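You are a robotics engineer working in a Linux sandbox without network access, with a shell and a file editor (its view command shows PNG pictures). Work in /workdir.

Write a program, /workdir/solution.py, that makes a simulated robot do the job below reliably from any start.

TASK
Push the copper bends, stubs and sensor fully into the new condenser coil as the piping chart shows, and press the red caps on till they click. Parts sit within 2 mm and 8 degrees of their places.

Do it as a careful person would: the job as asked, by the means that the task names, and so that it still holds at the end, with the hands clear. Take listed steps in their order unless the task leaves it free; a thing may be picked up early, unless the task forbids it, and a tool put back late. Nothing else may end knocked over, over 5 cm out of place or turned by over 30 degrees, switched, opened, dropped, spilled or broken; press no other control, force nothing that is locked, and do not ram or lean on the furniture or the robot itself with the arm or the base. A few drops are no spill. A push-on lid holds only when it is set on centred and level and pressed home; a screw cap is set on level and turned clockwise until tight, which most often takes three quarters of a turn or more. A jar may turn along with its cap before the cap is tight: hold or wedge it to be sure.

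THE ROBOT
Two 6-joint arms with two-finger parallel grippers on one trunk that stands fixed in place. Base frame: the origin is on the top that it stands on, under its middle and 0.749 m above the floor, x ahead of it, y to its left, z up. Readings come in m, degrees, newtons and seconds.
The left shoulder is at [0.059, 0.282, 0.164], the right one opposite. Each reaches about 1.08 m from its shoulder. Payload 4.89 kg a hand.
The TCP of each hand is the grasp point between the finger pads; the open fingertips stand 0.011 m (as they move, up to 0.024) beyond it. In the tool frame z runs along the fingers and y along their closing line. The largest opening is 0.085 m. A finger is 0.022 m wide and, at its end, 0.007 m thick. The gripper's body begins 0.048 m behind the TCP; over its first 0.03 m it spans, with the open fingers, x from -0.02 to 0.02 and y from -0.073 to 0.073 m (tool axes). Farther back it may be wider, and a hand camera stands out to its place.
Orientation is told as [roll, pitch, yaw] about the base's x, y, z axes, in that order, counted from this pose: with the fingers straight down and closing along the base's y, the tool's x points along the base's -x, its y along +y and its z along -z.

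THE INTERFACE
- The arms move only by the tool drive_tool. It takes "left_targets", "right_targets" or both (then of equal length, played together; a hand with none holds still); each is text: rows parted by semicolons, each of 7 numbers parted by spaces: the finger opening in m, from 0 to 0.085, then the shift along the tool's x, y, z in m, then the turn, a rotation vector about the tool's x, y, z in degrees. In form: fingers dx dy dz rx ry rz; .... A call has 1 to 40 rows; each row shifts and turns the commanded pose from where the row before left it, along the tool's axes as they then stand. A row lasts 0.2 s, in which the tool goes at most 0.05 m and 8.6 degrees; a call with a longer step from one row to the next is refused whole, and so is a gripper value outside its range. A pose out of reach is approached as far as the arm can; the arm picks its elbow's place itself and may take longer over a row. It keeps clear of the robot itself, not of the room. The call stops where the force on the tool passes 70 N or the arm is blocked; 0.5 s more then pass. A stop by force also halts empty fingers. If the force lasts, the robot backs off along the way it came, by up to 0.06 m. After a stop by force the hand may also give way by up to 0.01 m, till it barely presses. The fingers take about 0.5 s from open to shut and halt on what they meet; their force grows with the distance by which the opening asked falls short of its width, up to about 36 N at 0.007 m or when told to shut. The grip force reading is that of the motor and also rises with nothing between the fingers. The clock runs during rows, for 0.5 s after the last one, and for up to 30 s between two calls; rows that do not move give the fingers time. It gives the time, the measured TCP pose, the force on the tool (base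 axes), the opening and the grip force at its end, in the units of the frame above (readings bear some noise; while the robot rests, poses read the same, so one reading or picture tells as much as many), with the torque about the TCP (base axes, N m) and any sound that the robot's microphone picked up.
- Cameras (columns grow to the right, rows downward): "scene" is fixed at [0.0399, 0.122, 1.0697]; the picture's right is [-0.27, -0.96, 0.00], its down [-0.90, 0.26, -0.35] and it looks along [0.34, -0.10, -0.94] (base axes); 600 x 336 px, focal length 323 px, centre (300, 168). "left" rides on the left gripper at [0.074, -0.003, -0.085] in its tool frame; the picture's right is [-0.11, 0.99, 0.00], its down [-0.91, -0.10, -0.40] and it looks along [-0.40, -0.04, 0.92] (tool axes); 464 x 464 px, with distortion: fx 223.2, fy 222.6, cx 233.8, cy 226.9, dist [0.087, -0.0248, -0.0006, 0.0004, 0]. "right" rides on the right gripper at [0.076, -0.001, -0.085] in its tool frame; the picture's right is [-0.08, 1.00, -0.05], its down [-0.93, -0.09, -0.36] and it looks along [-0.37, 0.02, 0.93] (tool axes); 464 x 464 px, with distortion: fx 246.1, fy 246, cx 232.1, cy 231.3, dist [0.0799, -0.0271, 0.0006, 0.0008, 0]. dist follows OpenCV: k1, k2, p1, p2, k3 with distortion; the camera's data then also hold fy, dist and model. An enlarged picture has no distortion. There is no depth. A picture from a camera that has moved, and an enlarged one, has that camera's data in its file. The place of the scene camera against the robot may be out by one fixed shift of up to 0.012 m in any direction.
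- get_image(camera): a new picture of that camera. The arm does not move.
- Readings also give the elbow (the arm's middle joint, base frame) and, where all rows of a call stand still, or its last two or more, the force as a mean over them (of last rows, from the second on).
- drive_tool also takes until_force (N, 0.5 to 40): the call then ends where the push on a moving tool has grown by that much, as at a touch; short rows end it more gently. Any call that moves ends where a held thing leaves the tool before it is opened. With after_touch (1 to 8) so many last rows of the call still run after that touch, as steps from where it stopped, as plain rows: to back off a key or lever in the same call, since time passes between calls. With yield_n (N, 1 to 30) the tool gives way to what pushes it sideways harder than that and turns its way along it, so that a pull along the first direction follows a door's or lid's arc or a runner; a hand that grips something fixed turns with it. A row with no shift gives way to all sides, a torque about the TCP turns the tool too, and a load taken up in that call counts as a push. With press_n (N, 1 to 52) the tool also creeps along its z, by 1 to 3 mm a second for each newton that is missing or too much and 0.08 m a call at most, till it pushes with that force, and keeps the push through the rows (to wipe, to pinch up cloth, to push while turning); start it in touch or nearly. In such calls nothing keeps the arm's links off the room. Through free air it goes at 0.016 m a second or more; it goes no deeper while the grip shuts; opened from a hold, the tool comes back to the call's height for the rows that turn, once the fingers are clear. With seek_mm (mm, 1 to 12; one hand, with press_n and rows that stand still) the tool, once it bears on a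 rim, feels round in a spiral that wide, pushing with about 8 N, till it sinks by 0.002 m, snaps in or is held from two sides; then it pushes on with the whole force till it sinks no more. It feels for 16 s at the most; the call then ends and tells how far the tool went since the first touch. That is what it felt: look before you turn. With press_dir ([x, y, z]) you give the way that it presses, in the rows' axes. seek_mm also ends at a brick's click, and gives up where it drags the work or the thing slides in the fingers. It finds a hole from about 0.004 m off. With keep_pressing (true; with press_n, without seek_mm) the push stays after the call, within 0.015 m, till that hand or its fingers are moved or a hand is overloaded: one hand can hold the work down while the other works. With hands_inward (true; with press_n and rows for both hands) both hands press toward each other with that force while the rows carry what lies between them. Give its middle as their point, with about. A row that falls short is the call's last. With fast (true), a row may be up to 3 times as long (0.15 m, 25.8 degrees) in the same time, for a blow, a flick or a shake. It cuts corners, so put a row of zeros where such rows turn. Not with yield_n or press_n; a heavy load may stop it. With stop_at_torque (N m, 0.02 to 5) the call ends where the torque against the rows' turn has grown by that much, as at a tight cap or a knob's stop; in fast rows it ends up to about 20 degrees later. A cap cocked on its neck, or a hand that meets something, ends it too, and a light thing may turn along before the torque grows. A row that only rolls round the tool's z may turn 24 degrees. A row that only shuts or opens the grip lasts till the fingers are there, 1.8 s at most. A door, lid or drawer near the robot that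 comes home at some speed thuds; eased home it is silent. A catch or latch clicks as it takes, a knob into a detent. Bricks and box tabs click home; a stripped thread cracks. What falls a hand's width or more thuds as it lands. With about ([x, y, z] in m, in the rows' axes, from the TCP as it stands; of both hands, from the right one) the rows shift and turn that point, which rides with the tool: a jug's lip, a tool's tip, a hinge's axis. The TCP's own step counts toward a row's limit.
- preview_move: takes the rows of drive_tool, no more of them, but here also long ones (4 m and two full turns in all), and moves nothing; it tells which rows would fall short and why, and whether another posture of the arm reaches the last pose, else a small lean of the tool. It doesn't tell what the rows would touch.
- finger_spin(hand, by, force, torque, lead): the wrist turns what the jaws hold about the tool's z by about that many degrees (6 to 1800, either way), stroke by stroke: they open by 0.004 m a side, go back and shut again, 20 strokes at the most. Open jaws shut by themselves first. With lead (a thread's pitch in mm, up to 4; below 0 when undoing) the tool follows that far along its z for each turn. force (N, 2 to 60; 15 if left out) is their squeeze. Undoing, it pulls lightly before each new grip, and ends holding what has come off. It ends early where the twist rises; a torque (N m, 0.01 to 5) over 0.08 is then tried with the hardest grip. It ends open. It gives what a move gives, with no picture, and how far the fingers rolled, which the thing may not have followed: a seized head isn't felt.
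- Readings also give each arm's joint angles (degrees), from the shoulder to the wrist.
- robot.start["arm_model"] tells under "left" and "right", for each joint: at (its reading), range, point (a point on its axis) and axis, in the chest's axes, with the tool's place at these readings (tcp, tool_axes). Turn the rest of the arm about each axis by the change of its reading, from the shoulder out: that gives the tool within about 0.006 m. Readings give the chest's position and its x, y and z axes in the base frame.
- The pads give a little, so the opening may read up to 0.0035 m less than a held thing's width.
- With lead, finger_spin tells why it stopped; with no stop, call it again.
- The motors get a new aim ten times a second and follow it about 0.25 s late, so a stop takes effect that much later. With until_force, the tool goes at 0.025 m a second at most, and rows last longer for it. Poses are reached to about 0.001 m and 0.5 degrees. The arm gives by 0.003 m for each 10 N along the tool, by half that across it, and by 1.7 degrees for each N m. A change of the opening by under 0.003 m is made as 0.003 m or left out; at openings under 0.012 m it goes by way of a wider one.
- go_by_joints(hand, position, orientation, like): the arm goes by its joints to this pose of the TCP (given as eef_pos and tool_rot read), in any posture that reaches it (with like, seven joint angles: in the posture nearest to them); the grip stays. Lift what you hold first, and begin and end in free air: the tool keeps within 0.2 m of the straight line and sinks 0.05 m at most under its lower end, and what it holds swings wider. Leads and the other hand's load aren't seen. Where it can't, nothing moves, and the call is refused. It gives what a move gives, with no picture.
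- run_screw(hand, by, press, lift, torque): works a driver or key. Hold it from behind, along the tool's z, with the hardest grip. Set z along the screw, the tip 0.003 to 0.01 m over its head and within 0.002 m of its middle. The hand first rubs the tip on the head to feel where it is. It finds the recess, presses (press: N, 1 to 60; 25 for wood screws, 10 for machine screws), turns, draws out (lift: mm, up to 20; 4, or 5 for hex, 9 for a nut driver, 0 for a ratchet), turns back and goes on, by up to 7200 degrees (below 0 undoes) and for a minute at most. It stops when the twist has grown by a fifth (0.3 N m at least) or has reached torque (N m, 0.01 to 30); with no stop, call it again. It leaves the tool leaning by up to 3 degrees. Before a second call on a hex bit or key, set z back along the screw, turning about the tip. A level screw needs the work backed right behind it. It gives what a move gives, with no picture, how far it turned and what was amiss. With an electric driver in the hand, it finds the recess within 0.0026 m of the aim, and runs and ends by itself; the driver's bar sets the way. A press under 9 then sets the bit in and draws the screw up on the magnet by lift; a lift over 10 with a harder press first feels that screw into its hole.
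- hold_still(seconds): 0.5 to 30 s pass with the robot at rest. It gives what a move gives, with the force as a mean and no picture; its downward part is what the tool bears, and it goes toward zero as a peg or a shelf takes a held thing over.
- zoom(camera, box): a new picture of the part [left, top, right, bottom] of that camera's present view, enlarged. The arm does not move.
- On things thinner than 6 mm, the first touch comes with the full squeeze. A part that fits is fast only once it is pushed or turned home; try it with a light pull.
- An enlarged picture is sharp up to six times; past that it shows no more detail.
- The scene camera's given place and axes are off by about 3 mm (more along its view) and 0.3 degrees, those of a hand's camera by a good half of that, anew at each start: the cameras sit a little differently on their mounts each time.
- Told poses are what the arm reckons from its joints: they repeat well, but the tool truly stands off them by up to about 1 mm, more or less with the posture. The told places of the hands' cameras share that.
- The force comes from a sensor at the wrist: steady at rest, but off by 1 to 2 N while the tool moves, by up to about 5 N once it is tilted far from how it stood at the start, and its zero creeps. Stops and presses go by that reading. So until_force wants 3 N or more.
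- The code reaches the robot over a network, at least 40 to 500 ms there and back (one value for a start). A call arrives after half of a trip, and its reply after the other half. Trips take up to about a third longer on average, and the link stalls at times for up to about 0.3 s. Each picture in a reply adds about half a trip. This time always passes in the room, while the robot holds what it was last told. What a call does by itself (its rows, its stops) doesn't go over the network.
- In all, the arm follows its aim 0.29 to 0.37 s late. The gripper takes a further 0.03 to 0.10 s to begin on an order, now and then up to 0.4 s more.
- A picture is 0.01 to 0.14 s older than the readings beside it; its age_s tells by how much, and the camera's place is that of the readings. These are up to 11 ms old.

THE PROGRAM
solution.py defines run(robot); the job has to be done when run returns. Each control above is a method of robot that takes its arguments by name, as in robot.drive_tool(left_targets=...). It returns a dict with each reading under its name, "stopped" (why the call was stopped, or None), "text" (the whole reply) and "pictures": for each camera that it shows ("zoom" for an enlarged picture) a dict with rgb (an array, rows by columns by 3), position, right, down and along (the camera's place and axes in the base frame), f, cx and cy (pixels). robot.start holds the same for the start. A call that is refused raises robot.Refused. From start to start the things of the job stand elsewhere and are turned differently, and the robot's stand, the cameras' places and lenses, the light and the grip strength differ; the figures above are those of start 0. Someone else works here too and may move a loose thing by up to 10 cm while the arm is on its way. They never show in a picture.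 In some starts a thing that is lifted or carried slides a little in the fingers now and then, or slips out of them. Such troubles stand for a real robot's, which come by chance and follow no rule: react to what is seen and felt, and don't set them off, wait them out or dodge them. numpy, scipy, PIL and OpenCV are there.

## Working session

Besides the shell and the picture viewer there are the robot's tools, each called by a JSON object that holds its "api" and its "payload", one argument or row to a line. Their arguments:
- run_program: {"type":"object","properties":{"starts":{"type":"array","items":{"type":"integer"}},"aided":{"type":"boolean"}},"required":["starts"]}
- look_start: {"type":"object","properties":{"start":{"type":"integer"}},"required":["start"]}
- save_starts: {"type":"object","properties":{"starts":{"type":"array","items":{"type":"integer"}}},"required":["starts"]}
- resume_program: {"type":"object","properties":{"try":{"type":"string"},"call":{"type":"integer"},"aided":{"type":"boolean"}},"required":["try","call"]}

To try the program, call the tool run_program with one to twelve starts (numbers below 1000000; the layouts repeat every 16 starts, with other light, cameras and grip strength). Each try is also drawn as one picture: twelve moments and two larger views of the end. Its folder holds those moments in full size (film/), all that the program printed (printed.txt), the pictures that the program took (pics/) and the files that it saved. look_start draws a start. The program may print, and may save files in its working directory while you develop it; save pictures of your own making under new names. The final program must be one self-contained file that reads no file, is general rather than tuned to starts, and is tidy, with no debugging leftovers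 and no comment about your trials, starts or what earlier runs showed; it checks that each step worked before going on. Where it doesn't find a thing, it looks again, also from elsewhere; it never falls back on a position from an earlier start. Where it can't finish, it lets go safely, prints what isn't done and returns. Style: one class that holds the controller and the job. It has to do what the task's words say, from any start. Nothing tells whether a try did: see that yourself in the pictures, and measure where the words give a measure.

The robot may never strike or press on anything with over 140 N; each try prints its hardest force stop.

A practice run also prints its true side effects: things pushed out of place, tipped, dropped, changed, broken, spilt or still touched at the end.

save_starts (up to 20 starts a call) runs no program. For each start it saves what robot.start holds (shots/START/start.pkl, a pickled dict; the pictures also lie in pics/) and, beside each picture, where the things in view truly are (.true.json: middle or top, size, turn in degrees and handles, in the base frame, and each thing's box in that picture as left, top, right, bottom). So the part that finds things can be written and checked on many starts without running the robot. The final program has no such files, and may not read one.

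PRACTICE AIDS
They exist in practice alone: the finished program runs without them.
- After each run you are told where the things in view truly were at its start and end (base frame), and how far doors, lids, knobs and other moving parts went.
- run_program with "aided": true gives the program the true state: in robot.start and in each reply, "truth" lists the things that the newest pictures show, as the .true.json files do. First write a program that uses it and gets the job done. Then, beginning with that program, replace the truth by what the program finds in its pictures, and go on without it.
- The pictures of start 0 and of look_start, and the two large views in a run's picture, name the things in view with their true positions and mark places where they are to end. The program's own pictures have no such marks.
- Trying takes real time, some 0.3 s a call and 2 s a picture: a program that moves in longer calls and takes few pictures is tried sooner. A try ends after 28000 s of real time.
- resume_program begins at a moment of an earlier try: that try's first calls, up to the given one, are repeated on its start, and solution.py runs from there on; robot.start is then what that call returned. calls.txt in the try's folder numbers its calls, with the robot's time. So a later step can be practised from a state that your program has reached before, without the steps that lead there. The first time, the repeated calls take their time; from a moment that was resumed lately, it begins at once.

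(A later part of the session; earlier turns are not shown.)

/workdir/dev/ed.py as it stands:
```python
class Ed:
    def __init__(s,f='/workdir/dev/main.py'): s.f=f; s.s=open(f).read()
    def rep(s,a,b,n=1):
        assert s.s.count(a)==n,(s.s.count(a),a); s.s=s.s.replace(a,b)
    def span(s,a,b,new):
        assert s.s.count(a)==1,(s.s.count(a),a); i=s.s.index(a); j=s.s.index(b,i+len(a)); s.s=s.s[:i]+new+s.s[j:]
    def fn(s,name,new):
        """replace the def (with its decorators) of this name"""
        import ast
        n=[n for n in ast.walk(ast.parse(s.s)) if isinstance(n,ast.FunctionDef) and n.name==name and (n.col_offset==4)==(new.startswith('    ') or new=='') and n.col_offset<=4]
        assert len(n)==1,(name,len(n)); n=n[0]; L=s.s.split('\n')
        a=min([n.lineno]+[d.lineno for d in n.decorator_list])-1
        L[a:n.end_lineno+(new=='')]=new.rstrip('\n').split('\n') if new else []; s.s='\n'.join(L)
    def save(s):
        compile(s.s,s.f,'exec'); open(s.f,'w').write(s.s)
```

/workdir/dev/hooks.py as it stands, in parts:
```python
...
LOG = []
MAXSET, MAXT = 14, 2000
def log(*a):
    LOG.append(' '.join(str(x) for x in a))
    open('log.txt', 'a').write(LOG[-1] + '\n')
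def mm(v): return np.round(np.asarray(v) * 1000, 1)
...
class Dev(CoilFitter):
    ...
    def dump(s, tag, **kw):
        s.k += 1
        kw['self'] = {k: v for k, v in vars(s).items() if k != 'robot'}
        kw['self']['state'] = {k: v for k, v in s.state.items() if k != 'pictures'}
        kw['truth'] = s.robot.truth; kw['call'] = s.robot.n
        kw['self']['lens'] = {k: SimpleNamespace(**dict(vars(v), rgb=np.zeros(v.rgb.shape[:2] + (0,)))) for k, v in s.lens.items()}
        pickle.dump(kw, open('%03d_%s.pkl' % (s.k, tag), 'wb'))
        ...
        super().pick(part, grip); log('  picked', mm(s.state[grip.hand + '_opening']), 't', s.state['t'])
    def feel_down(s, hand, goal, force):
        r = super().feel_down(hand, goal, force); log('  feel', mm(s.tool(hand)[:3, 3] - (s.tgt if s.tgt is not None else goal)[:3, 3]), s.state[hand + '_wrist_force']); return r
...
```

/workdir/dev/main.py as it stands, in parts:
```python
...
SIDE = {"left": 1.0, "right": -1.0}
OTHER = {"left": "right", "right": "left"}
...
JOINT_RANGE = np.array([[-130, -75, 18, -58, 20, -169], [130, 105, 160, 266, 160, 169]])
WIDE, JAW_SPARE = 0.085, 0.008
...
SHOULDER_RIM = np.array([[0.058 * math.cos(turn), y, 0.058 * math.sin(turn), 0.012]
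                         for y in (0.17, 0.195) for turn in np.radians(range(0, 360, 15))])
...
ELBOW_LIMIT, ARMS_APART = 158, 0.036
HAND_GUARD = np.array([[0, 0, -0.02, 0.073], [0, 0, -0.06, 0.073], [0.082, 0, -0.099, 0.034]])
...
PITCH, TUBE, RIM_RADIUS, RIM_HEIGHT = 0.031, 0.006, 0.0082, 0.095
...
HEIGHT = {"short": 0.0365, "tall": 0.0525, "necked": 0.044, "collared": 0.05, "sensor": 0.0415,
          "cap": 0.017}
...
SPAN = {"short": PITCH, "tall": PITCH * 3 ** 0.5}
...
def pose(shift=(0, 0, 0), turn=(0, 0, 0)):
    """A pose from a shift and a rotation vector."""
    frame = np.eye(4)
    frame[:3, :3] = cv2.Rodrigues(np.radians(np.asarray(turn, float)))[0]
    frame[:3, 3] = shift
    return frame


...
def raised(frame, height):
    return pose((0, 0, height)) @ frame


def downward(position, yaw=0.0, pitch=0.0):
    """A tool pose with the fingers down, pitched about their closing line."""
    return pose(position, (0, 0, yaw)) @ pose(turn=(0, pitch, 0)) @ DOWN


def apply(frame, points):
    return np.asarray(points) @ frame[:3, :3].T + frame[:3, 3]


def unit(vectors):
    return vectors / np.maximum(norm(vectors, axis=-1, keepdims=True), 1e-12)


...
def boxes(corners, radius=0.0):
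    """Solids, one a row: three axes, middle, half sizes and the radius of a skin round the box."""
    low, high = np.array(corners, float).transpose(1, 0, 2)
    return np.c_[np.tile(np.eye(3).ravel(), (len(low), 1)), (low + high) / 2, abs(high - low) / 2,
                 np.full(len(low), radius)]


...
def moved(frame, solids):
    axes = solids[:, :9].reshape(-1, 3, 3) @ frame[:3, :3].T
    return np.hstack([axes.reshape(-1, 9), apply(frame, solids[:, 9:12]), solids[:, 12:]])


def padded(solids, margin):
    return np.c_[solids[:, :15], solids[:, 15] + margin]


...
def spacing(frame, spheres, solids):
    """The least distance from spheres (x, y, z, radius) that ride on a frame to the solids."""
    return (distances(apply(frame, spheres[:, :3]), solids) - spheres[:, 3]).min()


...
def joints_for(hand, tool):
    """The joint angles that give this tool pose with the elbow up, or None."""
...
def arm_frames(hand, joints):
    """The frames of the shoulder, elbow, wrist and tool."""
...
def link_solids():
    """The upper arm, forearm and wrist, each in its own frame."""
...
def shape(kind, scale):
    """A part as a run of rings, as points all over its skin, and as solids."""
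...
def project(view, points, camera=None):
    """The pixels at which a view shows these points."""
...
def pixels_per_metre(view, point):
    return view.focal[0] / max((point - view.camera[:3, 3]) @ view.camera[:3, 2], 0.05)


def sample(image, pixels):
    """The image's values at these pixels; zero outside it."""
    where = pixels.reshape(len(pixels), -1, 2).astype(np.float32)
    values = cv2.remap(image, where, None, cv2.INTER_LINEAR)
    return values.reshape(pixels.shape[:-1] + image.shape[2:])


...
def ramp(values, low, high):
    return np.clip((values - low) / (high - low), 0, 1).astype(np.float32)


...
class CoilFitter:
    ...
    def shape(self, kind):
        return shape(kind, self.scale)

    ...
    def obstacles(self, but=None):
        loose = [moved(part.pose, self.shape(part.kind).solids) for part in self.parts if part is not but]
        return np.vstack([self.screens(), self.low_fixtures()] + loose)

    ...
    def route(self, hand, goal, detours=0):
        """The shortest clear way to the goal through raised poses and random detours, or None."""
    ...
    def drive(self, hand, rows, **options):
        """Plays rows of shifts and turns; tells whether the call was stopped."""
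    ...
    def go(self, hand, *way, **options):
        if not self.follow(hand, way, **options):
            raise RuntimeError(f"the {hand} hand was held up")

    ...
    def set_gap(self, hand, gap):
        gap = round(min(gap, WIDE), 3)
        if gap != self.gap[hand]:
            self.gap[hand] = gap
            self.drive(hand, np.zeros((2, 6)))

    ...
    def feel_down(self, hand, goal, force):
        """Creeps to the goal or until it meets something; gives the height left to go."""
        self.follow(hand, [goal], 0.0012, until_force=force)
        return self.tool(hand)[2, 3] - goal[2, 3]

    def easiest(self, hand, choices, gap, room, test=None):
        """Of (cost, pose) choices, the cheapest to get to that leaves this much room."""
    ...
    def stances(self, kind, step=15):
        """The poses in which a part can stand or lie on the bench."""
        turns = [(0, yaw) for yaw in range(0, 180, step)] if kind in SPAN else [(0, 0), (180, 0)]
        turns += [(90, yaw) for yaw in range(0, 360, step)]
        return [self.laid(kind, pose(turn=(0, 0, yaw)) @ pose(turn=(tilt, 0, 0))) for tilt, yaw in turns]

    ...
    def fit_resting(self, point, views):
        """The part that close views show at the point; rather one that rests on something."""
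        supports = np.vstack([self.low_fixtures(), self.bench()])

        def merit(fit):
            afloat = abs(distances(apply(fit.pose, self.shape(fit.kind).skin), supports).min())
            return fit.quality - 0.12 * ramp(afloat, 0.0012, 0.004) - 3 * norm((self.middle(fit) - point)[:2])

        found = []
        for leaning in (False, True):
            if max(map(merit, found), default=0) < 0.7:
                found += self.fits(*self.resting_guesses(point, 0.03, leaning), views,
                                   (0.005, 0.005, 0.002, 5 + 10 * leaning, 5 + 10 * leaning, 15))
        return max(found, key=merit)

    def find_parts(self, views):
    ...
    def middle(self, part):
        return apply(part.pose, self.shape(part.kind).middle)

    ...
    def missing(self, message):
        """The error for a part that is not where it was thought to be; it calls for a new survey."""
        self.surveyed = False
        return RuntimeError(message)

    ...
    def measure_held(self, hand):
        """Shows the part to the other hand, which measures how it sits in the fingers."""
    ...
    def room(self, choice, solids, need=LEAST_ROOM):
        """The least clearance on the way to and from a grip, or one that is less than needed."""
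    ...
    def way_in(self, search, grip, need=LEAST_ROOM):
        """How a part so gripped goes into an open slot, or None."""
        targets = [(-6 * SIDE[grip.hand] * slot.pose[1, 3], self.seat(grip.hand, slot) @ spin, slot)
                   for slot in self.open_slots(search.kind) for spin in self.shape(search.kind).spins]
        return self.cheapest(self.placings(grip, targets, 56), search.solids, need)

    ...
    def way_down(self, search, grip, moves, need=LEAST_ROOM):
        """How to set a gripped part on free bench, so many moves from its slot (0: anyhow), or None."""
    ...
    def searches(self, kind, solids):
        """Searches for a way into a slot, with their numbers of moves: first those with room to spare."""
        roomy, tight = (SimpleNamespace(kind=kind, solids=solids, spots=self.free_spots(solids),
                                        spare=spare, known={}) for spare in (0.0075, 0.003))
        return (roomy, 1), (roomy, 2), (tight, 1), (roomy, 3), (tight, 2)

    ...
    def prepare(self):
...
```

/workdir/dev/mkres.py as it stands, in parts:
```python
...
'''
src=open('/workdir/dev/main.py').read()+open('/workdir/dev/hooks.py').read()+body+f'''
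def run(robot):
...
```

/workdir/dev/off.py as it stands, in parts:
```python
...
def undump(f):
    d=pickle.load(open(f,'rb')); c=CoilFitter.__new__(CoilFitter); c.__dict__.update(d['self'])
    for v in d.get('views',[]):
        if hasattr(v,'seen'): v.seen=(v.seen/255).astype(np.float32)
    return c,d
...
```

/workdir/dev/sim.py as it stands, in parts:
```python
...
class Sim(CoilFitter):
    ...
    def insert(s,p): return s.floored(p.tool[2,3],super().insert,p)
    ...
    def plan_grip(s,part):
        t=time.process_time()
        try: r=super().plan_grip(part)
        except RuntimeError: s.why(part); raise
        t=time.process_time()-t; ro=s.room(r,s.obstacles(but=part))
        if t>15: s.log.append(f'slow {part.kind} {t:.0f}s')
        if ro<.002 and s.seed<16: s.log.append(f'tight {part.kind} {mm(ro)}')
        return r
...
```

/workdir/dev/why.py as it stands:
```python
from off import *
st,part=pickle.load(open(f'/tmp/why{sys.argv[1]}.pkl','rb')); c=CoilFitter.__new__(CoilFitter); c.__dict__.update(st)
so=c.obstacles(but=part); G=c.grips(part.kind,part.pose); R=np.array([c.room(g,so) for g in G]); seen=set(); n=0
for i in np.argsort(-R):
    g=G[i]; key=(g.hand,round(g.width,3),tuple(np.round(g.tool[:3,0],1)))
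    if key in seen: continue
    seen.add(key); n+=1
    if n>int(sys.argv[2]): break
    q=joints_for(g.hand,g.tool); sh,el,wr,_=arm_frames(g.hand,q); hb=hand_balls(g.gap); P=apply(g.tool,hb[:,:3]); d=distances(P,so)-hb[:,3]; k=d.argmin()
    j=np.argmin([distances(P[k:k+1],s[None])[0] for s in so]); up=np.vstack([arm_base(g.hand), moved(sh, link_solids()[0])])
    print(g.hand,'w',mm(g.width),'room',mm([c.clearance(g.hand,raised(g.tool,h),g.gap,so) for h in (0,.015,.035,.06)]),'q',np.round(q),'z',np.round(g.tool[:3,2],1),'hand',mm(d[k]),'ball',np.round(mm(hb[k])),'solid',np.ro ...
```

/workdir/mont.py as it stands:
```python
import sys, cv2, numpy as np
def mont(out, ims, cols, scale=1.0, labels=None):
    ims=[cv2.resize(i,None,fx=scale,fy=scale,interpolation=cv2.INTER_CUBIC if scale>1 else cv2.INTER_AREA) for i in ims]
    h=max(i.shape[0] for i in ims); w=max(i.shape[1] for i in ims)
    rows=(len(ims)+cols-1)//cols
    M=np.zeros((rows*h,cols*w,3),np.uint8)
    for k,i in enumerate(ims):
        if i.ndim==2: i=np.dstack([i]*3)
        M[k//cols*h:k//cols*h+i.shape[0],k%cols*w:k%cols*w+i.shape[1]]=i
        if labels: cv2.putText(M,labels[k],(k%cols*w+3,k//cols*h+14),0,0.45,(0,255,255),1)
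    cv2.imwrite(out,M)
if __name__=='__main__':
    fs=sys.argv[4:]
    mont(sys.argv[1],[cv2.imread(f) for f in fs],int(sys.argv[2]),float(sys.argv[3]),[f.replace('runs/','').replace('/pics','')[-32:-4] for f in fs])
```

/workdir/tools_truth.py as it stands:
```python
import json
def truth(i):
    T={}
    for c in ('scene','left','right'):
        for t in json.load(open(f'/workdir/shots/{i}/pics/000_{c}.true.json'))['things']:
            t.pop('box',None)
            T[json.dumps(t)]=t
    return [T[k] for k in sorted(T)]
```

```bash
cd /workdir/dev && cat > /tmp/e.py <<'EOF'
import sys; sys.path.insert(0,'/workdir/dev')
from ed import Ed
e=Ed()
e.span('def parking(hand, swing=0):','@lru_cache(None)\ndef arm_base','''def pan_limit(hand, solids):
    """How far outwards an arm can swing before its shoulder's housing meets the solids."""
    for pan in range(-20, JOINT_RANGE[0, 0], -1):
        if spacing(arm_frames(hand, (pan, 0, 0, 0, 0, 0))[0], SHOULDER_RIM, solids) < 0:
            break
    return pan


@lru_cache(None)
def parking(hand, limit):
    """The resting place of an arm with this pan limit, and the room that its upper arm takes there."""
    shoulder, _, _, tool = arm_frames(hand, (max(-52, limit + 3), *PARKED_JOINTS))
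    return SimpleNamespace(tool=tool, solids=padded(moved(shoulder, link_solids()[0]), ARMS_APART))


''')
e.rep('''WIDE, JAW_SPARE''','''PARKED_JOINTS = (-22, 102, 80, 90, -82)
WIDE, JAW_SPARE''')
e.rep("self.parking = {hand: parking(hand) for hand in SIDE}","self.pan_limit = dict.fromkeys(SIDE, JOINT_RANGE[0, 0])")
e.rep("self.parking[OTHER[hand]].solids","parking(OTHER[hand], self.pan_limit[OTHER[hand]]).solids")
e.rep('''                   3 * spacing(shoulder, SHOULDER_RIM, solids), 3 * spacing(tool, HAND_GUARD, upper_arm),
                   4 * lowest, 0.015 * (ELBOW_LIMIT - joints[2]))''','''                   3 * spacing(tool, HAND_GUARD, upper_arm), 5 * lowest + 0.0025,
                   0.015 * min(ELBOW_LIMIT - joints[2], joints[0] - self.pan_limit[hand]))''')
e.rep("goal = self.parking[hand].tool","goal = parking(hand, self.pan_limit[hand]).tool")
e.span('''        finished = moved(self.work''','''
    def find_coil''','''        finished = moved(self.work, boxes(np.array(FITTED_PARTS) * self.scale))
        self.pan_limit = {either: pan_limit(either, finished) for either in SIDE}
''')
e.rep('''COIL_FOOT = [''','''FITTED_PARTS = [((-0.022, -0.187, RIM_HEIGHT), (0.022, 0.187, 0.141))]
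COIL_FOOT = [''')
e.rep('''            tool = frame @ offset
            steep''','''            tool = raised(frame @ offset, 0 if slot else 0.002)
            steep''')
e.rep('''        self.go(hand, raised(rest.tool, 0.005), until_force=8)
        self.feel_down(hand, raised(rest.tool, -0.005), 3)''','''        self.go(hand, raised(rest.tool, 0.003), until_force=8)
        self.feel_down(hand, raised(rest.tool, -0.007), 3)''')
e.save()
EOF
python3 /tmp/e.py && python3 -c "
from off import *
print(joints_for('right',downward((0.37,-0.6,0.38),30)),parking('right',-130).tool,parking('left',-130).tool)" && time timeout 550 python3 sim.py 4 16; pkill -f sim.py
```

```text
[-52.0923 -21.3269 102.2112  80.8843  90.     -82.0923] [[-0.866  -0.5    -0.      0.3668]
 [-0.5     0.866   0.     -0.5951]
 [ 0.      0.     -1.      0.3841]
 [ 0.      0.      0.      1.    ]] [[-0.866   0.5    -0.      0.3668]
 [ 0.5     0.866  -0.      0.5951]
 [ 0.     -0.     -1.      0.3841]
 [ 0.      0.      0.      1.    ]]
4: home 17 y -0.01 t 868 cpu 49 drops 0 downs 2
     slow short 17s
6: home 17 y -0.04 t 808 cpu 14 drops 0 downs 0
5: home 17 y -0.10 t 878 cpu 86 drops 0 downs 2
     slow short 24s
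     slow short 21s
8: home 17 y -0.06 t 813 cpu 14 drops 0 downs 0
7: home 17 y -0.09 t 896 cpu 47 drops 0 downs 2
     slow short 16s
9: home 17 y -0.15 t 814 cpu 15 drops 0 downs 0
11: home 17 y -0.28 t 847 cpu 16 drops 0 downs 0
12: home 17 y -0.07 t 805 cpu 14 drops 0 downs 0
10: home 17 y -0.15 t 862 cpu 46 drops 0 downs 2
     slow short 15s
14: home 17 y -0.16 t 791 cpu 16 drops 0 downs 0
     survey views 10
15: home 17 y 0.01 t 795 cpu 14 drops 0 downs 0
13: home 17 y -0.06 t 897 cpu 50 drops 0 downs 2
     slow short 17s
real	3m17.799s
user	5m29.030s
sys	0m52.966s
```

```bash
cd /workdir/dev && cat > w1.py <<'EOF'
import sys; sys.argv=['',0,0]
from sim import *
c=Sim(1); c.prepare(); c.parts=[]
def d(g): return f"{g.hand[0]} w{g.width*1000:.0f} tilt {np.degrees(np.arccos(min(1,-g.tool[2,2]))):.0f} part-tilt {np.degrees(np.arccos(np.clip(-g.hold[2,2],-1,1))):.0f} room {mm(c.room(g,so))}"
for kind in HEIGHT:
    for name,st in (('lying',c.stances(kind)[-20]),('flip',c.stances(kind)[1])):
        if name=='flip' and kind in SPAN: continue
        part=SimpleNamespace(kind=kind,pose=c.work@pose((.13,-.3,0))@pose((0,.1,0))@st); so=c.obstacles(); o=[]; t=time.process_time()
        for i in range(5):
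            g=c.plan_grip(part); o.append(d(g)); S=c.searches(kind,so)
            if c.way_in(S[0][0],g): break
            for j,(s,m) in enumerate(S[:3]):
                r=c.way_down(s,g,m)
                if r: break
            o.append(f'down{j} z{r.pose[2,2]:.0f} room {mm(c.room(r,so))}'); part.pose=r.pose
        print(kind,name,'%.0fs'%(time.process_time()-t),' | '.join(o),flush=True)
    for s in c.slots:
        if s.kind==kind: s.filled=s.home=True
EOF
python3 w1.py
```

```text
short lying 5s r w41 tilt 45 part-tilt 45 room 6.3 | down0 z1 room 14.6 | l w12 tilt 0 part-tilt 0 room 40.0
tall lying 17s r w12 tilt 30 part-tilt 60 room 7.4 | down0 z0 room 20.2 | r w63 tilt 60 part-tilt 30 room 14.2
necked lying 0s r w6 tilt 45 part-tilt 45 room 8.2
necked flip 22s r w12 tilt 60 part-tilt 120 room 18.4 | down0 z0 room 20.2 | r w6 tilt 45 part-tilt 45 room 8.2
collared lying 0s r w12 tilt 45 part-tilt 45 room 12.8
collared flip 20s r w12 tilt 45 part-tilt 135 room 11.7 | down0 z0 room 10.0 | r w12 tilt 45 part-tilt 45 room 16.9
sensor lying 0s r w11 tilt 45 part-tilt 45 room 7.4
sensor flip 14s r w11 tilt 30 part-tilt 150 room 13.5 | down0 z0 room 12.7 | l w11 tilt 60 part-tilt 30 room 7.6
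cap lying 0s r w17 tilt 45 part-tilt 45 room 9.5
cap flip 11s r w17 tilt 60 part-tilt 120 room 2.2 | down0 z0 room 10.0 | r w17 tilt 45 part-tilt 45 room 4.5
```

```bash
cd /workdir/dev && cat > w1.py <<'EOF'
from off import *
p=np.array([.446,.075,.009]); ims=[]
for f in sorted(glob.glob('../runs/012_start5/*_survey.pkl')+glob.glob('../runs/012_start5/*_fit.pkl'))[::-1]:
    c,d=undump(f)
    if d['call']<0: continue
    for v in d['views']:
        q=project(v,p); k=pixels_per_metre(v,p)
        if q.min()>15 and q.max()<len(v.rgb)-15 and sample(v.seen,q[None])[0]>.5 and norm(v.camera[:3,3]-p)<.45 and len(ims)<6:
            k=200/(.04*k); ims.append(cv2.warpAffine(v.rgb[...,::-1].copy(),np.array([[k,0,100-k*q[0]],[0,k,100-k*q[1]]]),(200,200),flags=cv2.INTER_CUBIC))
mont('../pics/a.png',ims,6)
EOF
python3 w1.py
```

```text
(no output)
```

View /workdir/pics/a.png

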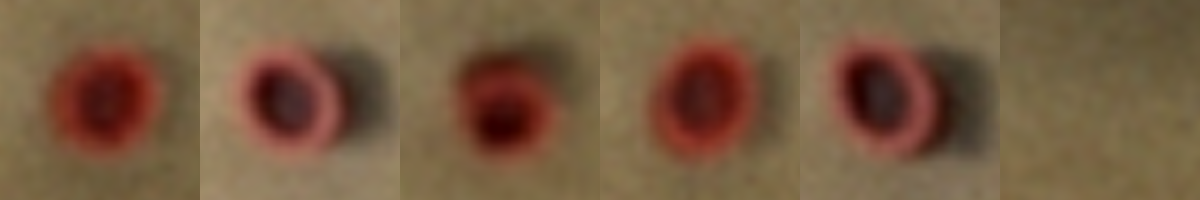

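```bash
cd /workdir/dev && cat > /tmp/e.py <<'EOF'
import sys; sys.path.insert(0,'/workdir/dev')
from ed import Ed
e=Ed()
e.rep('''        return max(found, key=merit)
''','''        best = max(found, key=merit)
        if best.kind == "cap" and sum(self.cap_vote(best, view) for view in views) < 0:
            best.pose = best.pose @ pose(2 * self.shape("cap").middle, (180, 0, 0))
        return best

    def cap_vote(self, cap, view):
        """Above zero if the view bears out which end of the cap is its mouth, darker than its rim."""
        facing = unit(view.camera[:3, 3] - self.middle(cap)) @ cap.pose[:3, 2]
        ring = self.shape("cap").rings[0]
        end = cap.pose @ pose(2 * self.shape("cap").middle * (facing > 0))
        inner, rim = (project(view, apply(end, share * ring)) for share in (0.4, 0.8))
        hollow = ramp(abs(np.median(sample(view.light, rim)) - sample(view.light, inner)).mean(), 0.05, 0.25)
        return (0.5 - hollow) * facing ** 3 * sample(view.seen, rim).min()
''')
e.save()
e=Ed('/workdir/dev/hooks.py')
e.rep("MAXSET, MAXT = 14, 2000\n","MAXSET, MAXT = 14, 2000\nINJECT = {}\n")
e.rep("    def feel_down(s,","""    def measure_held(s, hand):
        k = s.held.kind; r = np.random.default_rng(int(s.state['t'] * 100))
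        if INJECT.get(k) and not s.held.measured and r.random() < INJECT[k].pop():
            try: way = s.route(hand, s.easiest(hand, [(0, s.work @ downward((0.12, SIDE[hand] * .04, .24), y)) for y in (35, -35, 145, -145)], 0, .02)) or []
            except RuntimeError: way = []
            way = way[:int(r.random() ** 2 * len(way))]
            while way and abs(apply(inv(s.work), way[-1][:3, 3])[0]) < .06 and abs(apply(inv(s.work), way[-1][:3, 3])[1]) < .22: way.pop()
            if way: s.go(hand, *way)
            w = s.held.width; s.held = None; s.set_gap(hand, w + .01); s.drive(hand, np.zeros((3, 6))); s.nset -= 1
            raise s.missing('INJECTED drop of ' + k + ' at %s' % mm(apply(inv(s.work), s.tool(hand)[:3, 3])))
        return super().measure_held(hand)
    def feel_down(s,""")
e.save()
EOF
python3 /tmp/e.py && cat > build.sh <<'EOF'
#!/bin/bash
# build.sh [python statement appended]
cd /workdir; cat dev/main.py dev/hooks.py > solution.py; echo "$1" >> solution.py; python3 -m py_compile solution.py
EOF
chmod +x build.sh; ./build.sh "INJECT = {'short': [.5], 'tall': [.7], 'necked': [.5], 'collared': [.6], 'sensor': [.6], 'cap': [.7, .7, 1]}; MAXT = 3200"
```

```text
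(no output)
```

{"api": "run_program", "payload": {
  "starts": [14,16,20,21,26,27],
  "aided": true
}}

```text
start 14: the program ran to its end; ended at 1701 s after 857 calls; force stops 0; side effects: none; picture: runs/015_start14/film.png
truly, at the start (base frame, m): short return bend middle [0.386, 0.22, 0.016], turned 128.0 degrees; short return bend middle [0.115, 0.06, 0.016], turned 5.0 degrees; short return bend middle [0.423, 0.04, 0.016], turned 126.0 degrees; short return bend middle [0.358, -0.018, 0.016], turned -120.0 degrees; short return bend middle [0.398, -0.407, 0.016], turned -79.0 degrees; short return bend middle [0.443, -0.557, 0.016], turned -91.0 degrees; short return bend middle [0.384, -0.093, 0.016], turned 124.0 degrees; tall crossover bend middle [0.26, 0.145, 0.032], turned -87.0 degrees; necked liquid stub middle [0.395, 0.109, 0.019], turned -167.0 degrees; collared gas stub middle [0.131, -0.037, 0.022], turned -107.0 degrees; necked liquid stub middle [0.329, -0.344, 0.019], turned -6.0 degrees; red dust cap middle [0.335, -0.124, 0.005], turned -26.0 degrees; red dust cap middle [0.341, -0.183, 0.005], turned 14.0 degrees; piping chart middle [0.521, -0.203, 0.126], turned -85.0 degrees
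truly, at the end (base frame, m): short return bend middle [0.224, 0.01, 0.103], turned 153.0 degrees; short return bend middle [0.213, -0.029, 0.103], turned -87.0 degrees; short return bend middle [0.229, -0.083, 0.103], turned 153.0 degrees; short return bend middle [0.256, -0.294, 0.103], turned 93.0 degrees; short return bend middle [0.236, -0.193, 0.103], turned 33.0 degrees; short return bend middle [0.239, -0.24, 0.103], turned -27.0 degrees; short return bend middle [0.232, -0.131, 0.103], turned -146.0 degrees; short return bend middle [0.244, -0.334, 0.103], turned -27.0 degrees; tall crossover bend middle [0.239, -0.24, 0.111], turned -117.0 degrees; necked liquid stub middle [0.221, -0.17, 0.106], turned 150.0 degrees; tall crossover bend middle [0.229, -0.084, 0.111], turned -117.0 degrees; necked liquid stub middle [0.247, -0.153, 0.106], turned -143.0 degrees; collared gas stub middle [0.229, -0.296, 0.109], turned 126.0 degrees; blue coil sensor middle [0.192, -0.165, 0.091], turned 123.0 degrees; red dust cap middle [0.24, -0.028, 0.131], turned 3.0 degrees; red dust cap middle [0.229, -0.296, 0.131], turned 172.0 degrees
All parts are pressed home.

start 16: the program ran to its end; ended at 1575 s after 866 calls; force stops 0; side effects: none; picture: runs/015_start16/film.png
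truly, at the start (base frame, m): short return bend middle [0.48, 0.374, 0.01], turned -121.0 degrees; short return bend middle [0.541, 0.283, 0.01], turned 82.0 degrees; short return bend middle [0.413, 0.41, 0.01], turned 75.0 degrees; short return bend middle [0.439, -0.16, 0.01], turned -117.0 degrees; short return bend middle [0.436, -0.428, 0.01], turned -75.0 degrees; short return bend middle [0.197, -0.427, 0.01], turned 73.0 degrees; short return bend middle [0.482, -0.335, 0.01], turned 116.0 degrees; tall crossover bend middle [0.374, 0.302, 0.026], turned -93.0 degrees; collared gas stub middle [0.444, 0.158, 0.017], turned -113.0 degrees; tall crossover bend middle [0.353, -0.319, 0.026], turned -92.0 degrees; necked liquid stub middle [0.365, -0.396, 0.014], turned -8.0 degrees; collared gas stub middle [0.343, -0.43, 0.017], turned -91.0 degrees; blue coil sensor middle [0.379, 0.061, 0.012], turned 63.0 degrees; red dust cap middle [0.239, -0.09, 0.0], turned -61.0 degrees; red dust cap middle [0.446, -0.279, 0.0], turned 8.0 degrees; piping chart middle [0.584, -0.048, 0.122], turned -93.0 degrees
truly, at the end (base frame, m): short return bend middle [0.321, 0.065, 0.096], turned 148.0 degrees; short return bend middle [0.31, 0.12, 0.096], turned 88.0 degrees; short return bend middle [0.32, 0.018, 0.096], turned 28.0 degrees; short return bend middle [0.313, -0.183, 0.096], turned 148.0 degrees; short return bend middle [0.328, -0.145, 0.096], turned 88.0 degrees; short return bend middle [0.317, -0.09, 0.096], turned 148.0 degrees; short return bend middle [0.318, -0.044, 0.096], turned -152.0 degrees; tall crossover bend middle [0.322, 0.065, 0.105], turned -122.0 degrees; necked liquid stub middle [0.333, -0.005, 0.1], turned -64.0 degrees;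 collared gas stub middle [0.337, 0.119, 0.103], turned -67.0 degrees; tall crossover bend middle [0.317, -0.09, 0.105], turned -122.0 degrees; necked liquid stub middle [0.305, -0.02, 0.1], turned -57.0 degrees; collared gas stub middle [0.301, -0.144, 0.103], turned -95.0 degrees; blue coil sensor middle [0.277, -0.011, 0.085], turned 21.0 degrees; red dust cap middle [0.301, -0.144, 0.124], turned 150.0 degrees; piping chart middle [0.584, -0.048, 0.122], turned -93.0 degrees
All parts are pressed home.

start 20: the program ran to its end; ended at 2159 s after 1062 calls; force stops 0; side effects: none; picture: runs/015_start20/film.png
truly, at the start (base frame, m): short return bend middle [0.34, 0.39, 0.012], turned 124.0 degrees; short return bend middle [0.217, 0.176, -0.001], turned 99.0 degrees; short return bend middle [0.221, 0.237, 0.012], turned -62.0 degrees; short return bend middle [0.395, 0.061, 0.012], turned -9.0 degrees; short return bend middle [0.409, -0.035, 0.012], turned 88.0 degrees; short return bend middle [0.399, -0.414, 0.012], turned -131.0 degrees; short return bend middle [0.357, -0.024, 0.012], turned -75.0 degrees; short return bend middle [0.139, -0.291, 0.012], turned -130.0 degrees; tall crossover bend middle [0.355, 0.285, 0.027], turned -95.0 degrees; necked liquid stub middle [0.226, 0.408, 0.015], turned 118.0 degrees; collared gas stub middle [0.445, 0.127, 0.018], turned -36.0 degrees; tall crossover bend middle [0.304, -0.323, 0.027], turned -95.0 degrees; necked liquid stub middle [0.238, -0.443, 0.015], turned -111.0 degrees; collared gas stub middle [0.187, -0.049, 0.018], turned -29.0 degrees; red dust cap middle [0.359, -0.172, 0.002], turned -64.0 degrees; red dust cap middle [0.45, -0.245, 0.002], turned -27.0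 degrees
truly, at the end (base frame, m): short return bend middle [0.28, -0.09, 0.095], turned -35.0 degrees; short return bend middle [0.293, 0.059, 0.095], turned -35.0 degrees; short return bend middle [0.285, 0.113, 0.095], turned 85.0 degrees; short return bend middle [0.284, -0.045, 0.095], turned 25.0 degrees; short return bend middle [0.289, -0.144, 0.095], turned -95.0 degrees; short return bend middle [0.289, 0.015, 0.095], turned -155.0 degrees; short return bend middle [0.273, -0.18, 0.095], turned 145.0 degrees; tall crossover bend middle [0.293, 0.06, 0.103], turned 55.0 degrees; necked liquid stub middle [0.3, -0.009, 0.098], turned 70.0 degrees; collared gas stub middle [0.31, 0.111, 0.101], turned -38.0 degrees; tall crossover bend middle [0.28, -0.09, 0.103], turned -125.0 degrees; necked liquid stub middle [0.273, -0.022, 0.098], turned 131.0 degrees; collared gas stub middle [0.263, -0.141, 0.101], turned -2.0 degrees; blue coil sensor middle [0.246, -0.011, 0.084], turned -105.0 degrees; red dust cap middle [0.31, 0.111, 0.122], turned 94.0 degrees; red dust cap middle [0.263, -0.141, 0.122], turned -31.0 degrees
All parts are pressed home.

start 21: the program ran to its end; ended at 1867 s after 776 calls; force stops 1, the hardest at 70 N; side effects: none; picture: runs/015_start21/film.png
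truly, at the start (base frame, m): short return bend middle [0.461, 0.008, 0.019], turned -64.0 degrees; short return bend middle [0.358, 0.323, 0.019], turned -152.0 degrees; short return bend middle [0.188, -0.043, 0.019], turned 149.0 degrees; short return bend middle [0.45, -0.103, 0.019], turned 99.0 degrees; short return bend middle [0.406, -0.179, 0.019], turned -131.0 degrees; short return bend middle [0.46, -0.357, 0.019], turned -128.0 degrees; short return bend middle [0.222, -0.145, 0.006], turned -69.0 degrees; short return bend middle [0.178, -0.323, 0.019], turned 78.0 degrees; tall crossover bend middle [0.37, 0.217, 0.035], turned -92.0 degrees; collared gas stub middle [0.276, 0.072, 0.033], turned 10.0 degrees; tall crossover bend middle [0.341, -0.387, 0.035], turned -94.0 degrees; collared gas stub middle [0.289, -0.527, 0.025], turned 110.0 degrees; red dust cap middle [0.252, -0.033, 0.009], turned 0.0 degrees; red dust cap middle [0.259, -0.314, 0.009], turned 152.0 degrees; piping chart middle [0.585, -0.189, 0.123], turned -92.0 degrees; black test plug middle [0.414, 0.4, 0.007], turned 64.0 degrees
truly, at the end (base frame, m): short return bend middle [0.319, 0.073, 0.105], turned -33.0 degrees; short return bend middle [0.304, 0.035, 0.105], turned -93.0 degrees; short return bend middle [0.302, -0.269, 0.105], turned 147.0 degrees; short return bend middle [0.312, -0.067, 0.105], turned -153.0 degrees; short return bend middle [0.307, -0.176, 0.105], turned 147.0 degrees; short return bend middle [0.318, -0.231, 0.105], turned -93.0 degrees; short return bend middle [0.651, -0.444, 0.006], turned 75.0 degrees; short return bend middle [0.309, -0.13, 0.105], turned 27.0 degrees; tall crossover bend middle [0.461, 0.248, 0.013], turned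 104.0 degrees; necked liquid stub middle [0.325, -0.091, 0.109], turned -37.0 degrees; collared gas stub middle [0.381, -0.331, 0.008], turned 86.0 degrees; tall crossover bend middle [0.307, -0.176, 0.114], turned -123.0 degrees; necked liquid stub middle [0.215, -0.188, 0.006], turned 1.0 degrees; collared gas stub middle [0.289, -0.527, 0.025], turned 110.0 degrees; blue coil sensor middle [0.208, 0.051, 0.021], turned 31.0 degrees; red dust cap middle [0.252, -0.033, 0.009], turned 0.0 degrees
CRASH

start 26: the program ran to its end; ended at 1584 s after 813 calls; force stops 0; side effects: none; picture: runs/015_start26/film.png
truly, at the start (base frame, m): short return bend middle [0.451, 0.28, 0.014], turned 93.0 degrees; short return bend middle [0.508, 0.159, 0.014], turned -53.0 degrees; short return bend middle [0.35, 0.272, 0.014], turned -65.0 degrees; short return bend middle [0.422, -0.036, 0.014], turned -13.0 degrees; short return bend middle [0.228, -0.192, 0.014], turned -154.0 degrees; short return bend middle [0.455, -0.209, 0.014], turned -118.0 degrees; short return bend middle [0.385, -0.295, 0.001], turned 84.0 degrees; short return bend middle [0.175, -0.539, 0.014], turned -141.0 degrees; tall crossover bend middle [0.394, 0.162, 0.03], turned -94.0 degrees; necked liquid stub middle [0.414, 0.256, 0.017], turned -122.0 degrees; collared gas stub middle [0.465, 0.03, 0.02], turned -80.0 degrees; tall crossover bend middle [0.348, -0.453, 0.03], turned -94.0 degrees; necked liquid stub middle [0.427, -0.28, 0.017], turned 42.0 degrees; collared gas stub middle [0.319, -0.572, 0.02], turned 23.0 degrees; red dust cap middle [0.221, -0.271, 0.004], turned 121.0 degrees; red dust cap middle [0.443, -0.14, 0.004], turned -54.0 degrees
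truly, at the end (base frame, m): short return bend middle [0.332, -0.068, 0.099], turned 146.0 degrees; short return bend middle [0.339, 0.024, 0.099], turned -34.0 degrees; short return bend middle [0.323, -0.014, 0.099], turned -94.0 degrees; short return bend middle [0.314, -0.314, 0.099], turned -34.0 degrees; short return bend middle [0.324, -0.176, 0.099], turned -154.0 degrees; short return bend middle [0.33, -0.276, 0.099], turned -94.0 degrees; short return bend middle [0.328, -0.115, 0.099], turned -154.0 degrees; short return bend middle [0.321, -0.222, 0.099], turned -34.0 degrees; tall crossover bend middle [0.332, -0.068, 0.107], turned -124.0 degrees; necked liquid stub middle [0.34, -0.138, 0.103], turned -101.0 degrees; collared gas stub middle [0.304, -0.274, 0.106], turned -86.0 degrees; tall crossover bend middle [0.321, -0.222, 0.107], turned -124.0 degrees; necked liquid stub middle [0.313, -0.152, 0.103], turned -25.0 degrees; collared gas stub middle [0.349, -0.016, 0.106], turned 11.0 degrees; blue coil sensor middle [0.285, -0.143, 0.088], turned 169.0 degrees; red dust cap middle [0.349, -0.016, 0.127], turned 153.0 degrees
All parts are pressed home.

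start 27: the program ran to its end; ended at 2176 s after 1042 calls; force stops 0; side effects: none; picture: runs/015_start27/film.png
truly, at the start (base frame, m): short return bend middle [0.342, 0.142, 0.012], turned -9.0 degrees; short return bend middle [0.248, 0.151, 0.012], turned 155.0 degrees; short return bend middle [0.525, 0.02, 0.012], turned -163.0 degrees; short return bend middle [0.405, -0.197, 0.012], turned -6.0 degrees; short return bend middle [0.28, -0.729, 0.012], turned 39.0 degrees; short return bend middle [0.455, -0.404, 0.012], turned -104.0 degrees; short return bend middle [0.211, -0.334, 0.012], turned 104.0 degrees; short return bend middle [0.32, -0.507, 0.012], turned 155.0 degrees; tall crossover bend middle [0.383, 0.017, 0.028], turned -96.0 degrees; necked liquid stub middle [0.437, -0.101, 0.015], turned -61.0 degrees; collared gas stub middle [0.396, -0.245, 0.018], turned -148.0 degrees; tall crossover bend middle [0.324, -0.59, 0.028], turned -96.0 degrees; necked liquid stub middle [0.168, -0.672, 0.015], turned -171.0 degrees; collared gas stub middle [0.464, -0.578, 0.018], turned -30.0 degrees; blue coil sensor middle [0.386, -0.353, 0.014], turned -62.0 degrees; red dust cap middle [0.236, -0.148, 0.002], turned -50.0 degrees
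truly, at the end (base frame, m): short return bend middle [0.309, -0.148, 0.099], turned 84.0 degrees; short return bend middle [0.326, -0.111, 0.099], turned 145.0 degrees; short return bend middle [0.561, 0.132, -0.001], turned -46.0 degrees; short return bend middle [0.301, -0.36, 0.099], turned -36.0 degrees; short return bend middle [0.312, -0.251, 0.099], turned 24.0 degrees; short return bend middle [0.306, -0.314, 0.099], turned 24.0 degrees; short return bend middle [0.31, -0.416, 0.099], turned 84.0 degrees; short return bend middle [0.292, -0.454, 0.099], turned 144.0 degrees; tall crossover bend middle [0.301, -0.361, 0.107], turned -126.0 degrees; necked liquid stub middle [0.295, -0.289, 0.102], turned -110.0 degrees; collared gas stub middle [0.336, -0.151, 0.105], turned -154.0 degrees; tall crossover bend middle [0.37, -0.33, 0.004], turned -93.0 degrees; collared gas stub middle [0.283, -0.414, 0.105], turned -16.0 degrees; blue coil sensor middle [0.267, -0.278, 0.087], turned 65.0 degrees; red dust cap middle [0.236, -0.148, 0.002], turned -50.0 degrees; red dust cap middle [0.378, -0.423, 0.002], turned -44.0 degrees
CRASH
```

```bash
cd /workdir/dev && cp main.py main_v4.py; cat > sum.sh <<'EOF'
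#!/bin/bash
# sum.sh NNN[_startX] [width] [lines]: one block per try
for d in /workdir/runs/$1*; do echo "== $(basename $d) $(grep -h ^END $d/log.txt) | home $(grep -c '^FINAL.*\[' $d/log.txt)"; grep -h -E "SETBACK|STOP call|FAILED|SETDOWN|Error|NOTE" $d/log.txt | grep -v -e "heard: snap'" -e "it sank" -e "heard: thud" | sed -e "s/'handle', 'handle', //" -e "s/  */ /g" -e "s/SETBACK //" -e "s/ t [0-9.]* / /" -e "s/'//g" -e "s/\(INJECTED.*\) \[measure.*/\1/" | cut -c1-${2:-150} | head -${3:-8}; done
EOF
./sum.sh 015 120 40
```

```text
== 015_start14 END 17 calls 850 pics 207 t 1690.5 real 1619 cpu 167 | home 17
 STOP call 322 stopped in row 3 (right hand): the held thing left the tool; the commanded pose is now the measured one
the right hand was held up call 322 [press_home, press_home, travel, go]
INJECTED drop of necked at [ 84.1 -186.1 116.5] call 372
INJECTED drop of collared at [-97.2 129.9 123.9] call 406
 SETDOWN [ 347.4 -299.2 2.2] lying call 474
 SETDOWN [464.2 110.2 4.4] lying call 552
INJECTED drop of cap at [104.4 -26.5 89.5] call 635
INJECTED drop of cap at [124.6 -8.5 178.3] call 670
the right hand was held up call 700 [pick, pick, go]
INJECTED drop of cap at [122.9 -32.8 178.7] call 715
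 SETDOWN [447.6 110.2 5.3] lying call 754
 SETDOWN [343.4 -69.2 5.3] lying call 779
== 015_start16 END 17 calls 859 pics 225 t 1565.6 real 1509 cpu 193 | home 17
INJECTED drop of short at [172.6 187.2 184.3] call 91
 SETDOWN [561.4 247. -2.5] lying call 303
 SETDOWN [548.5 259.9 -8.5] upright call 324
INJECTED drop of tall at [ 77.5 271.4 162.6] call 396
INJECTED drop of cap at [-76.9 -74.6 151.5] call 636
INJECTED drop of cap at [ 150.5 -138.8 170.8] call 676
INJECTED drop of cap at [ 151.9 -117.9 115.7] call 715
 SETDOWN [ 174.9 -156.5 0.5] lying call 758
what looked like a cap is none on a closer look call 798 [examine]
== 015_start20 END 17 calls 1055 pics 297 t 2148.0 real 2053 cpu 274 | home 17
 SETDOWN [174.7 116.6 -1. ] lying call 290
 SETDOWN [157.1 116.6 -6.8] upright call 311
INJECTED drop of tall at [ 79. 255.6 164.8] call 357
 SETDOWN [407.8 20.5 -1. ] lying call 428
INJECTED drop of necked at [ -7.6 -429.8 113.7] call 537
what looked like a necked stub is none on a closer look call 597 [examine]
the collared stub is gone on a closer look call 604 [examine]
what looked like a necked stub is none on a closer look call 636 [examine]
 SETDOWN [ 452.4 -451.4 -1. ] lying call 654
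 STOP call 671 stopped in row 5 (right hand): the held thing left the tool; the commanded pose is now the measured one
the necked stub has slipped call 671 [pick, pick, go, follow, <genexpr>, drive, check_grip]
INJECTED drop of sensor at [115.5 -56.6 205.9] call 744
 SETDOWN [142.9 102.4 -1.3] lying call 786
INJECTED drop of cap at [ 109.8 -105.3 144.7] call 839
INJECTED drop of cap at [122.8 -89.5 141.6] call 910
 SETDOWN [ 129.5 -148.3 1.9] lying call 953
 STOP call 955 stopped in row 1 (right hand): the held thing left the tool; the commanded pose is now the measured one
the cap has slipped call 955 [put_aside, set_down, set_down, go, follow, <genexpr>, drive, check_grip]
what looked like a cap is none on a closer look call 987 [examine]
what looked like a cap is none on a closer look call 995 [examine]
== 015_start21  | home 0
 NOTE call 182 [the right tool went since the first touch: [-0.0011, 0.0004, -0.01]]
 STOP call 190 stopped in row 5 (right hand): the force on the tool passed its limit at 70 N (the readings are from afte
 SETDOWN [ 511.1 -491.2 6.2] lying call 262
 STOP call 280 stopped in row 8 (right hand): the held thing left the tool; the commanded pose is now the measured one
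the short bend has slipped call 280 [measure_held, measure_held, travel, go, follow, <genexpr>, drive, check_grip]
the short bend cannot be gripped where it is call 311 [plan_grip]
the short bend cannot be gripped where it is call 347 [plan_grip]
the short bend cannot be gripped where it is call 354 [plan_grip]
what looked like a cap is none on a closer look call 448 [examine]
the collared stub is gone on a closer look call 456 [examine]
what looked like a cap is none on a closer look call 524 [examine]
what looked like a sensor is none on a closer look call 538 [examine]
what looked like a sensor is none on a closer look call 546 [examine]
what looked like a necked stub is none on a closer look call 553 [examine]
what looked like a necked stub is none on a closer look call 559 [examine]
what looked like a cap is none on a closer look call 566 [examine]
what looked like a necked stub is none on a closer look call 574 [examine]
INJECTED drop of tall at [ 82. 261.3 167.7] call 612
INJECTED drop of necked at [ -90. -124.6 115.8] call 679
 STOP call 720 stopped in row 11 (left hand): the held thing left the tool; the commanded pose is now the measured one
the necked stub has slipped call 720 [measure_held, measure_held, travel, go, follow, <genexpr>, drive, check_grip]
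 NOTE call 775 ["right hand out of reach, approached as far as the arm can: row 11 (row 11: the arm would meet the robot
the right hand was held up call 776 [examine, travel, go]
 if s.nset > MAXSET or s.state[t] > MAXT: raise KeyError(abort)
KeyError: abort
== 015_start26 END 17 calls 806 pics 197 t 1574.0 real 1555 cpu 191 | home 17
INJECTED drop of short at [ -7.8 419.3 108.6] call 90
 SETDOWN [ 526. -423.2 1.2] lying call 273
 SETDOWN [ 526. -441.3 -4.8] upright call 294
 INSERT FAILED
INJECTED drop of sensor at [-110.5 94.4 110.6] call 585
INJECTED drop of cap at [ -73.8 -116.3 165.9] call 655
INJECTED drop of cap at [ -76.2 -110.5 218.6] call 694
 SETDOWN [191.3 -21.2 4.2] lying call 768
== 015_start27  | home 0
INJECTED drop of short at [184.9 322.2 107.4] call 93
 STOP call 158 stopped in row 6 (right hand): the held thing left the tool; the commanded pose is now the measured one
the short bend has slipped call 158 [measure_held, measure_held, travel, go, follow, <genexpr>, drive, check_grip]
 SETDOWN [575.7 -5.2 -1.6] lying call 257
 SETDOWN [189.3 -70.1 -7.6] upright call 282
the right hand has no clear way call 289 [examine, travel]
the short bend cannot be gripped where it is call 413 [plan_grip]
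the short bend cannot be gripped where it is call 422 [plan_grip]
the short bend cannot be gripped where it is call 429 [plan_grip]
what looked like a necked stub is none on a closer look call 524 [examine]
what looked like a cap is none on a closer look call 532 [examine]
what looked like a sensor is none on a closer look call 539 [examine]
what looked like a necked stub is none on a closer look call 546 [examine]
what looked like a sensor is none on a closer look call 553 [examine]
what looked like a cap is none on a closer look call 561 [examine]
INJECTED drop of tall at [ 99.2 -221.2 172.2] call 599
INJECTED drop of necked at [ -93.7 -399.1 112.7] call 666
 SETDOWN [ 509.6 -681.6 -1.6] lying call 736
INJECTED drop of sensor at [130.5 -40.8 180.2] call 841
what looked like a sensor is none on a closer look call 873 [examine]
what looked like a sensor is none on a closer look call 887 [examine]
 SETDOWN [ 489.7 -681. -1.9] lying call 930
what looked like a sensor is none on a closer look call 1035 [examine]
the short bend cannot be gripped where it is call 1042 [plan_grip]
 if s.nset > MAXSET or s.state[t] > MAXT: raise KeyError(abort)
KeyError: abort
```

```bash
cd /workdir/dev && cat > why2.py <<'EOF'
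"""why2.py run:start:call n : why a part cannot be gripped"""
from off import *
run,s,call=sys.argv[1].split(':')
for f in sorted(glob.glob(f'../runs/{int(run):03d}_start{s}/*_fit.pkl')):
    c_,d_=undump(f)
    if d_['call']<=int(call): c,d,ff=c_,d_,f
r=d['result']; part=min(c.parts,key=lambda p:norm(c.middle(p)-d['point'])); part.kind,part.pose=r.kind,r.pose
F=inv(c.work)@part.pose; print(ff[8:],r.kind,'%.2f'%r.quality,mm(apply(F,c.shape(r.kind).middle)),'x',F[:3,0].round(2),'z',F[:3,2].round(2),[(p.kind,mm(c.middle(p)-c.middle(part))) for p in c.parts if 0<norm(c.middle(p)-c.middle(part))<.08])
pickle.dump((vars(c),part),open('/tmp/whyx.pkl','wb')); os.system('python3 why.py x '+sys.argv[2])
EOF
python3 -u why2.py 15:21:311 4;python3 -u why2.py 15:27:413 4
```

```text
015_start21/028_fit.pkl short 0.96 [ 356.3 -327.2    6.2] x [0.21 0.98 0.  ] z [ 0.98 -0.21 -0.04] []
left w 12.1 room [-1000.    -24.7   -18.8   -19.4] q [ 54.  83.  18. 137. 116.  31.] z [ 0.7 -0.2 -0.7] hand -32.2 ball [   0.    0. -125.   46.] solid [282. -78. 134.] guard 426.1 wr -17.5
left w 12.1 room [-1000.    -24.7   -19.4   -19.4] q [  54.   83.   18.  137.  116. -149.] z [ 0.7 -0.2 -0.7] hand -32.2 ball [   0.    0. -125.   46.] solid [282. -78. 134.] guard 442.4 wr -17.5
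right w 12.1 room [-6.1 -6.1 -6.2 -4.5] q [-17.  23. 120. 156.  89.  -2.] z [ 0.2 -0.1 -1. ] hand -6.1 ball [   0.    0. -172.   46.] solid [282. -78. 134.] guard 345.0 wr 19.6
right w 12.1 room [-12.5 -11.1  -8.   -6.4] q [-18.  25. 129. 182.  89.  -3.] z [ 0.5 -0.1 -0.9] hand -12.5 ball [   0.    0. -125.   46.] solid [282. -78. 134.] guard 337.0 wr 52.6
015_start27/036_fit.pkl short 0.93 [211.7 437.8   6.7] x [ 0.77 -0.64  0.01] z [-0.64 -0.77 -0.  ] []
left w 43.5 room [-10.4 -10.4  -5.7  -5.7] q [  38.   43.  114.  170.  149. -105.] z [ 0.6  0.6 -0.5] hand -10.4 ball [  8. -51. -28.   8.] solid [140. 972.  33.] guard 335.1 wr 15.9
left w 12.2 room [-10.9 -10.9 -10.9 -10.9] q [ 34.  37. 112. 161. 134.  73.] z [ 0.5  0.5 -0.7] hand -10.9 ball [ -8. -24.  18.   0.] solid [272. 442. 122.] guard 410.8 wr 7.5
left w 12.2 room [-10.9 -10.9 -10.9 -10.9] q [  34.   37.  112.  161.  134. -107.] z [ 0.5  0.5 -0.7] hand -10.9 ball [ 8. 24. 18.  0.] solid [272. 442. 122.] guard 389.4 wr 7.5
right w 12.2 room [-10.9 -10.9 -10.9 -10.9] q [ 34.  45. 107. 196.  83.  -8.] z [ 0.5  0.5 -0.7] hand -10.9 ball [ -8. -24.  18.   0.] solid [272. 442. 122.] guard 417.7 wr -1.5
```

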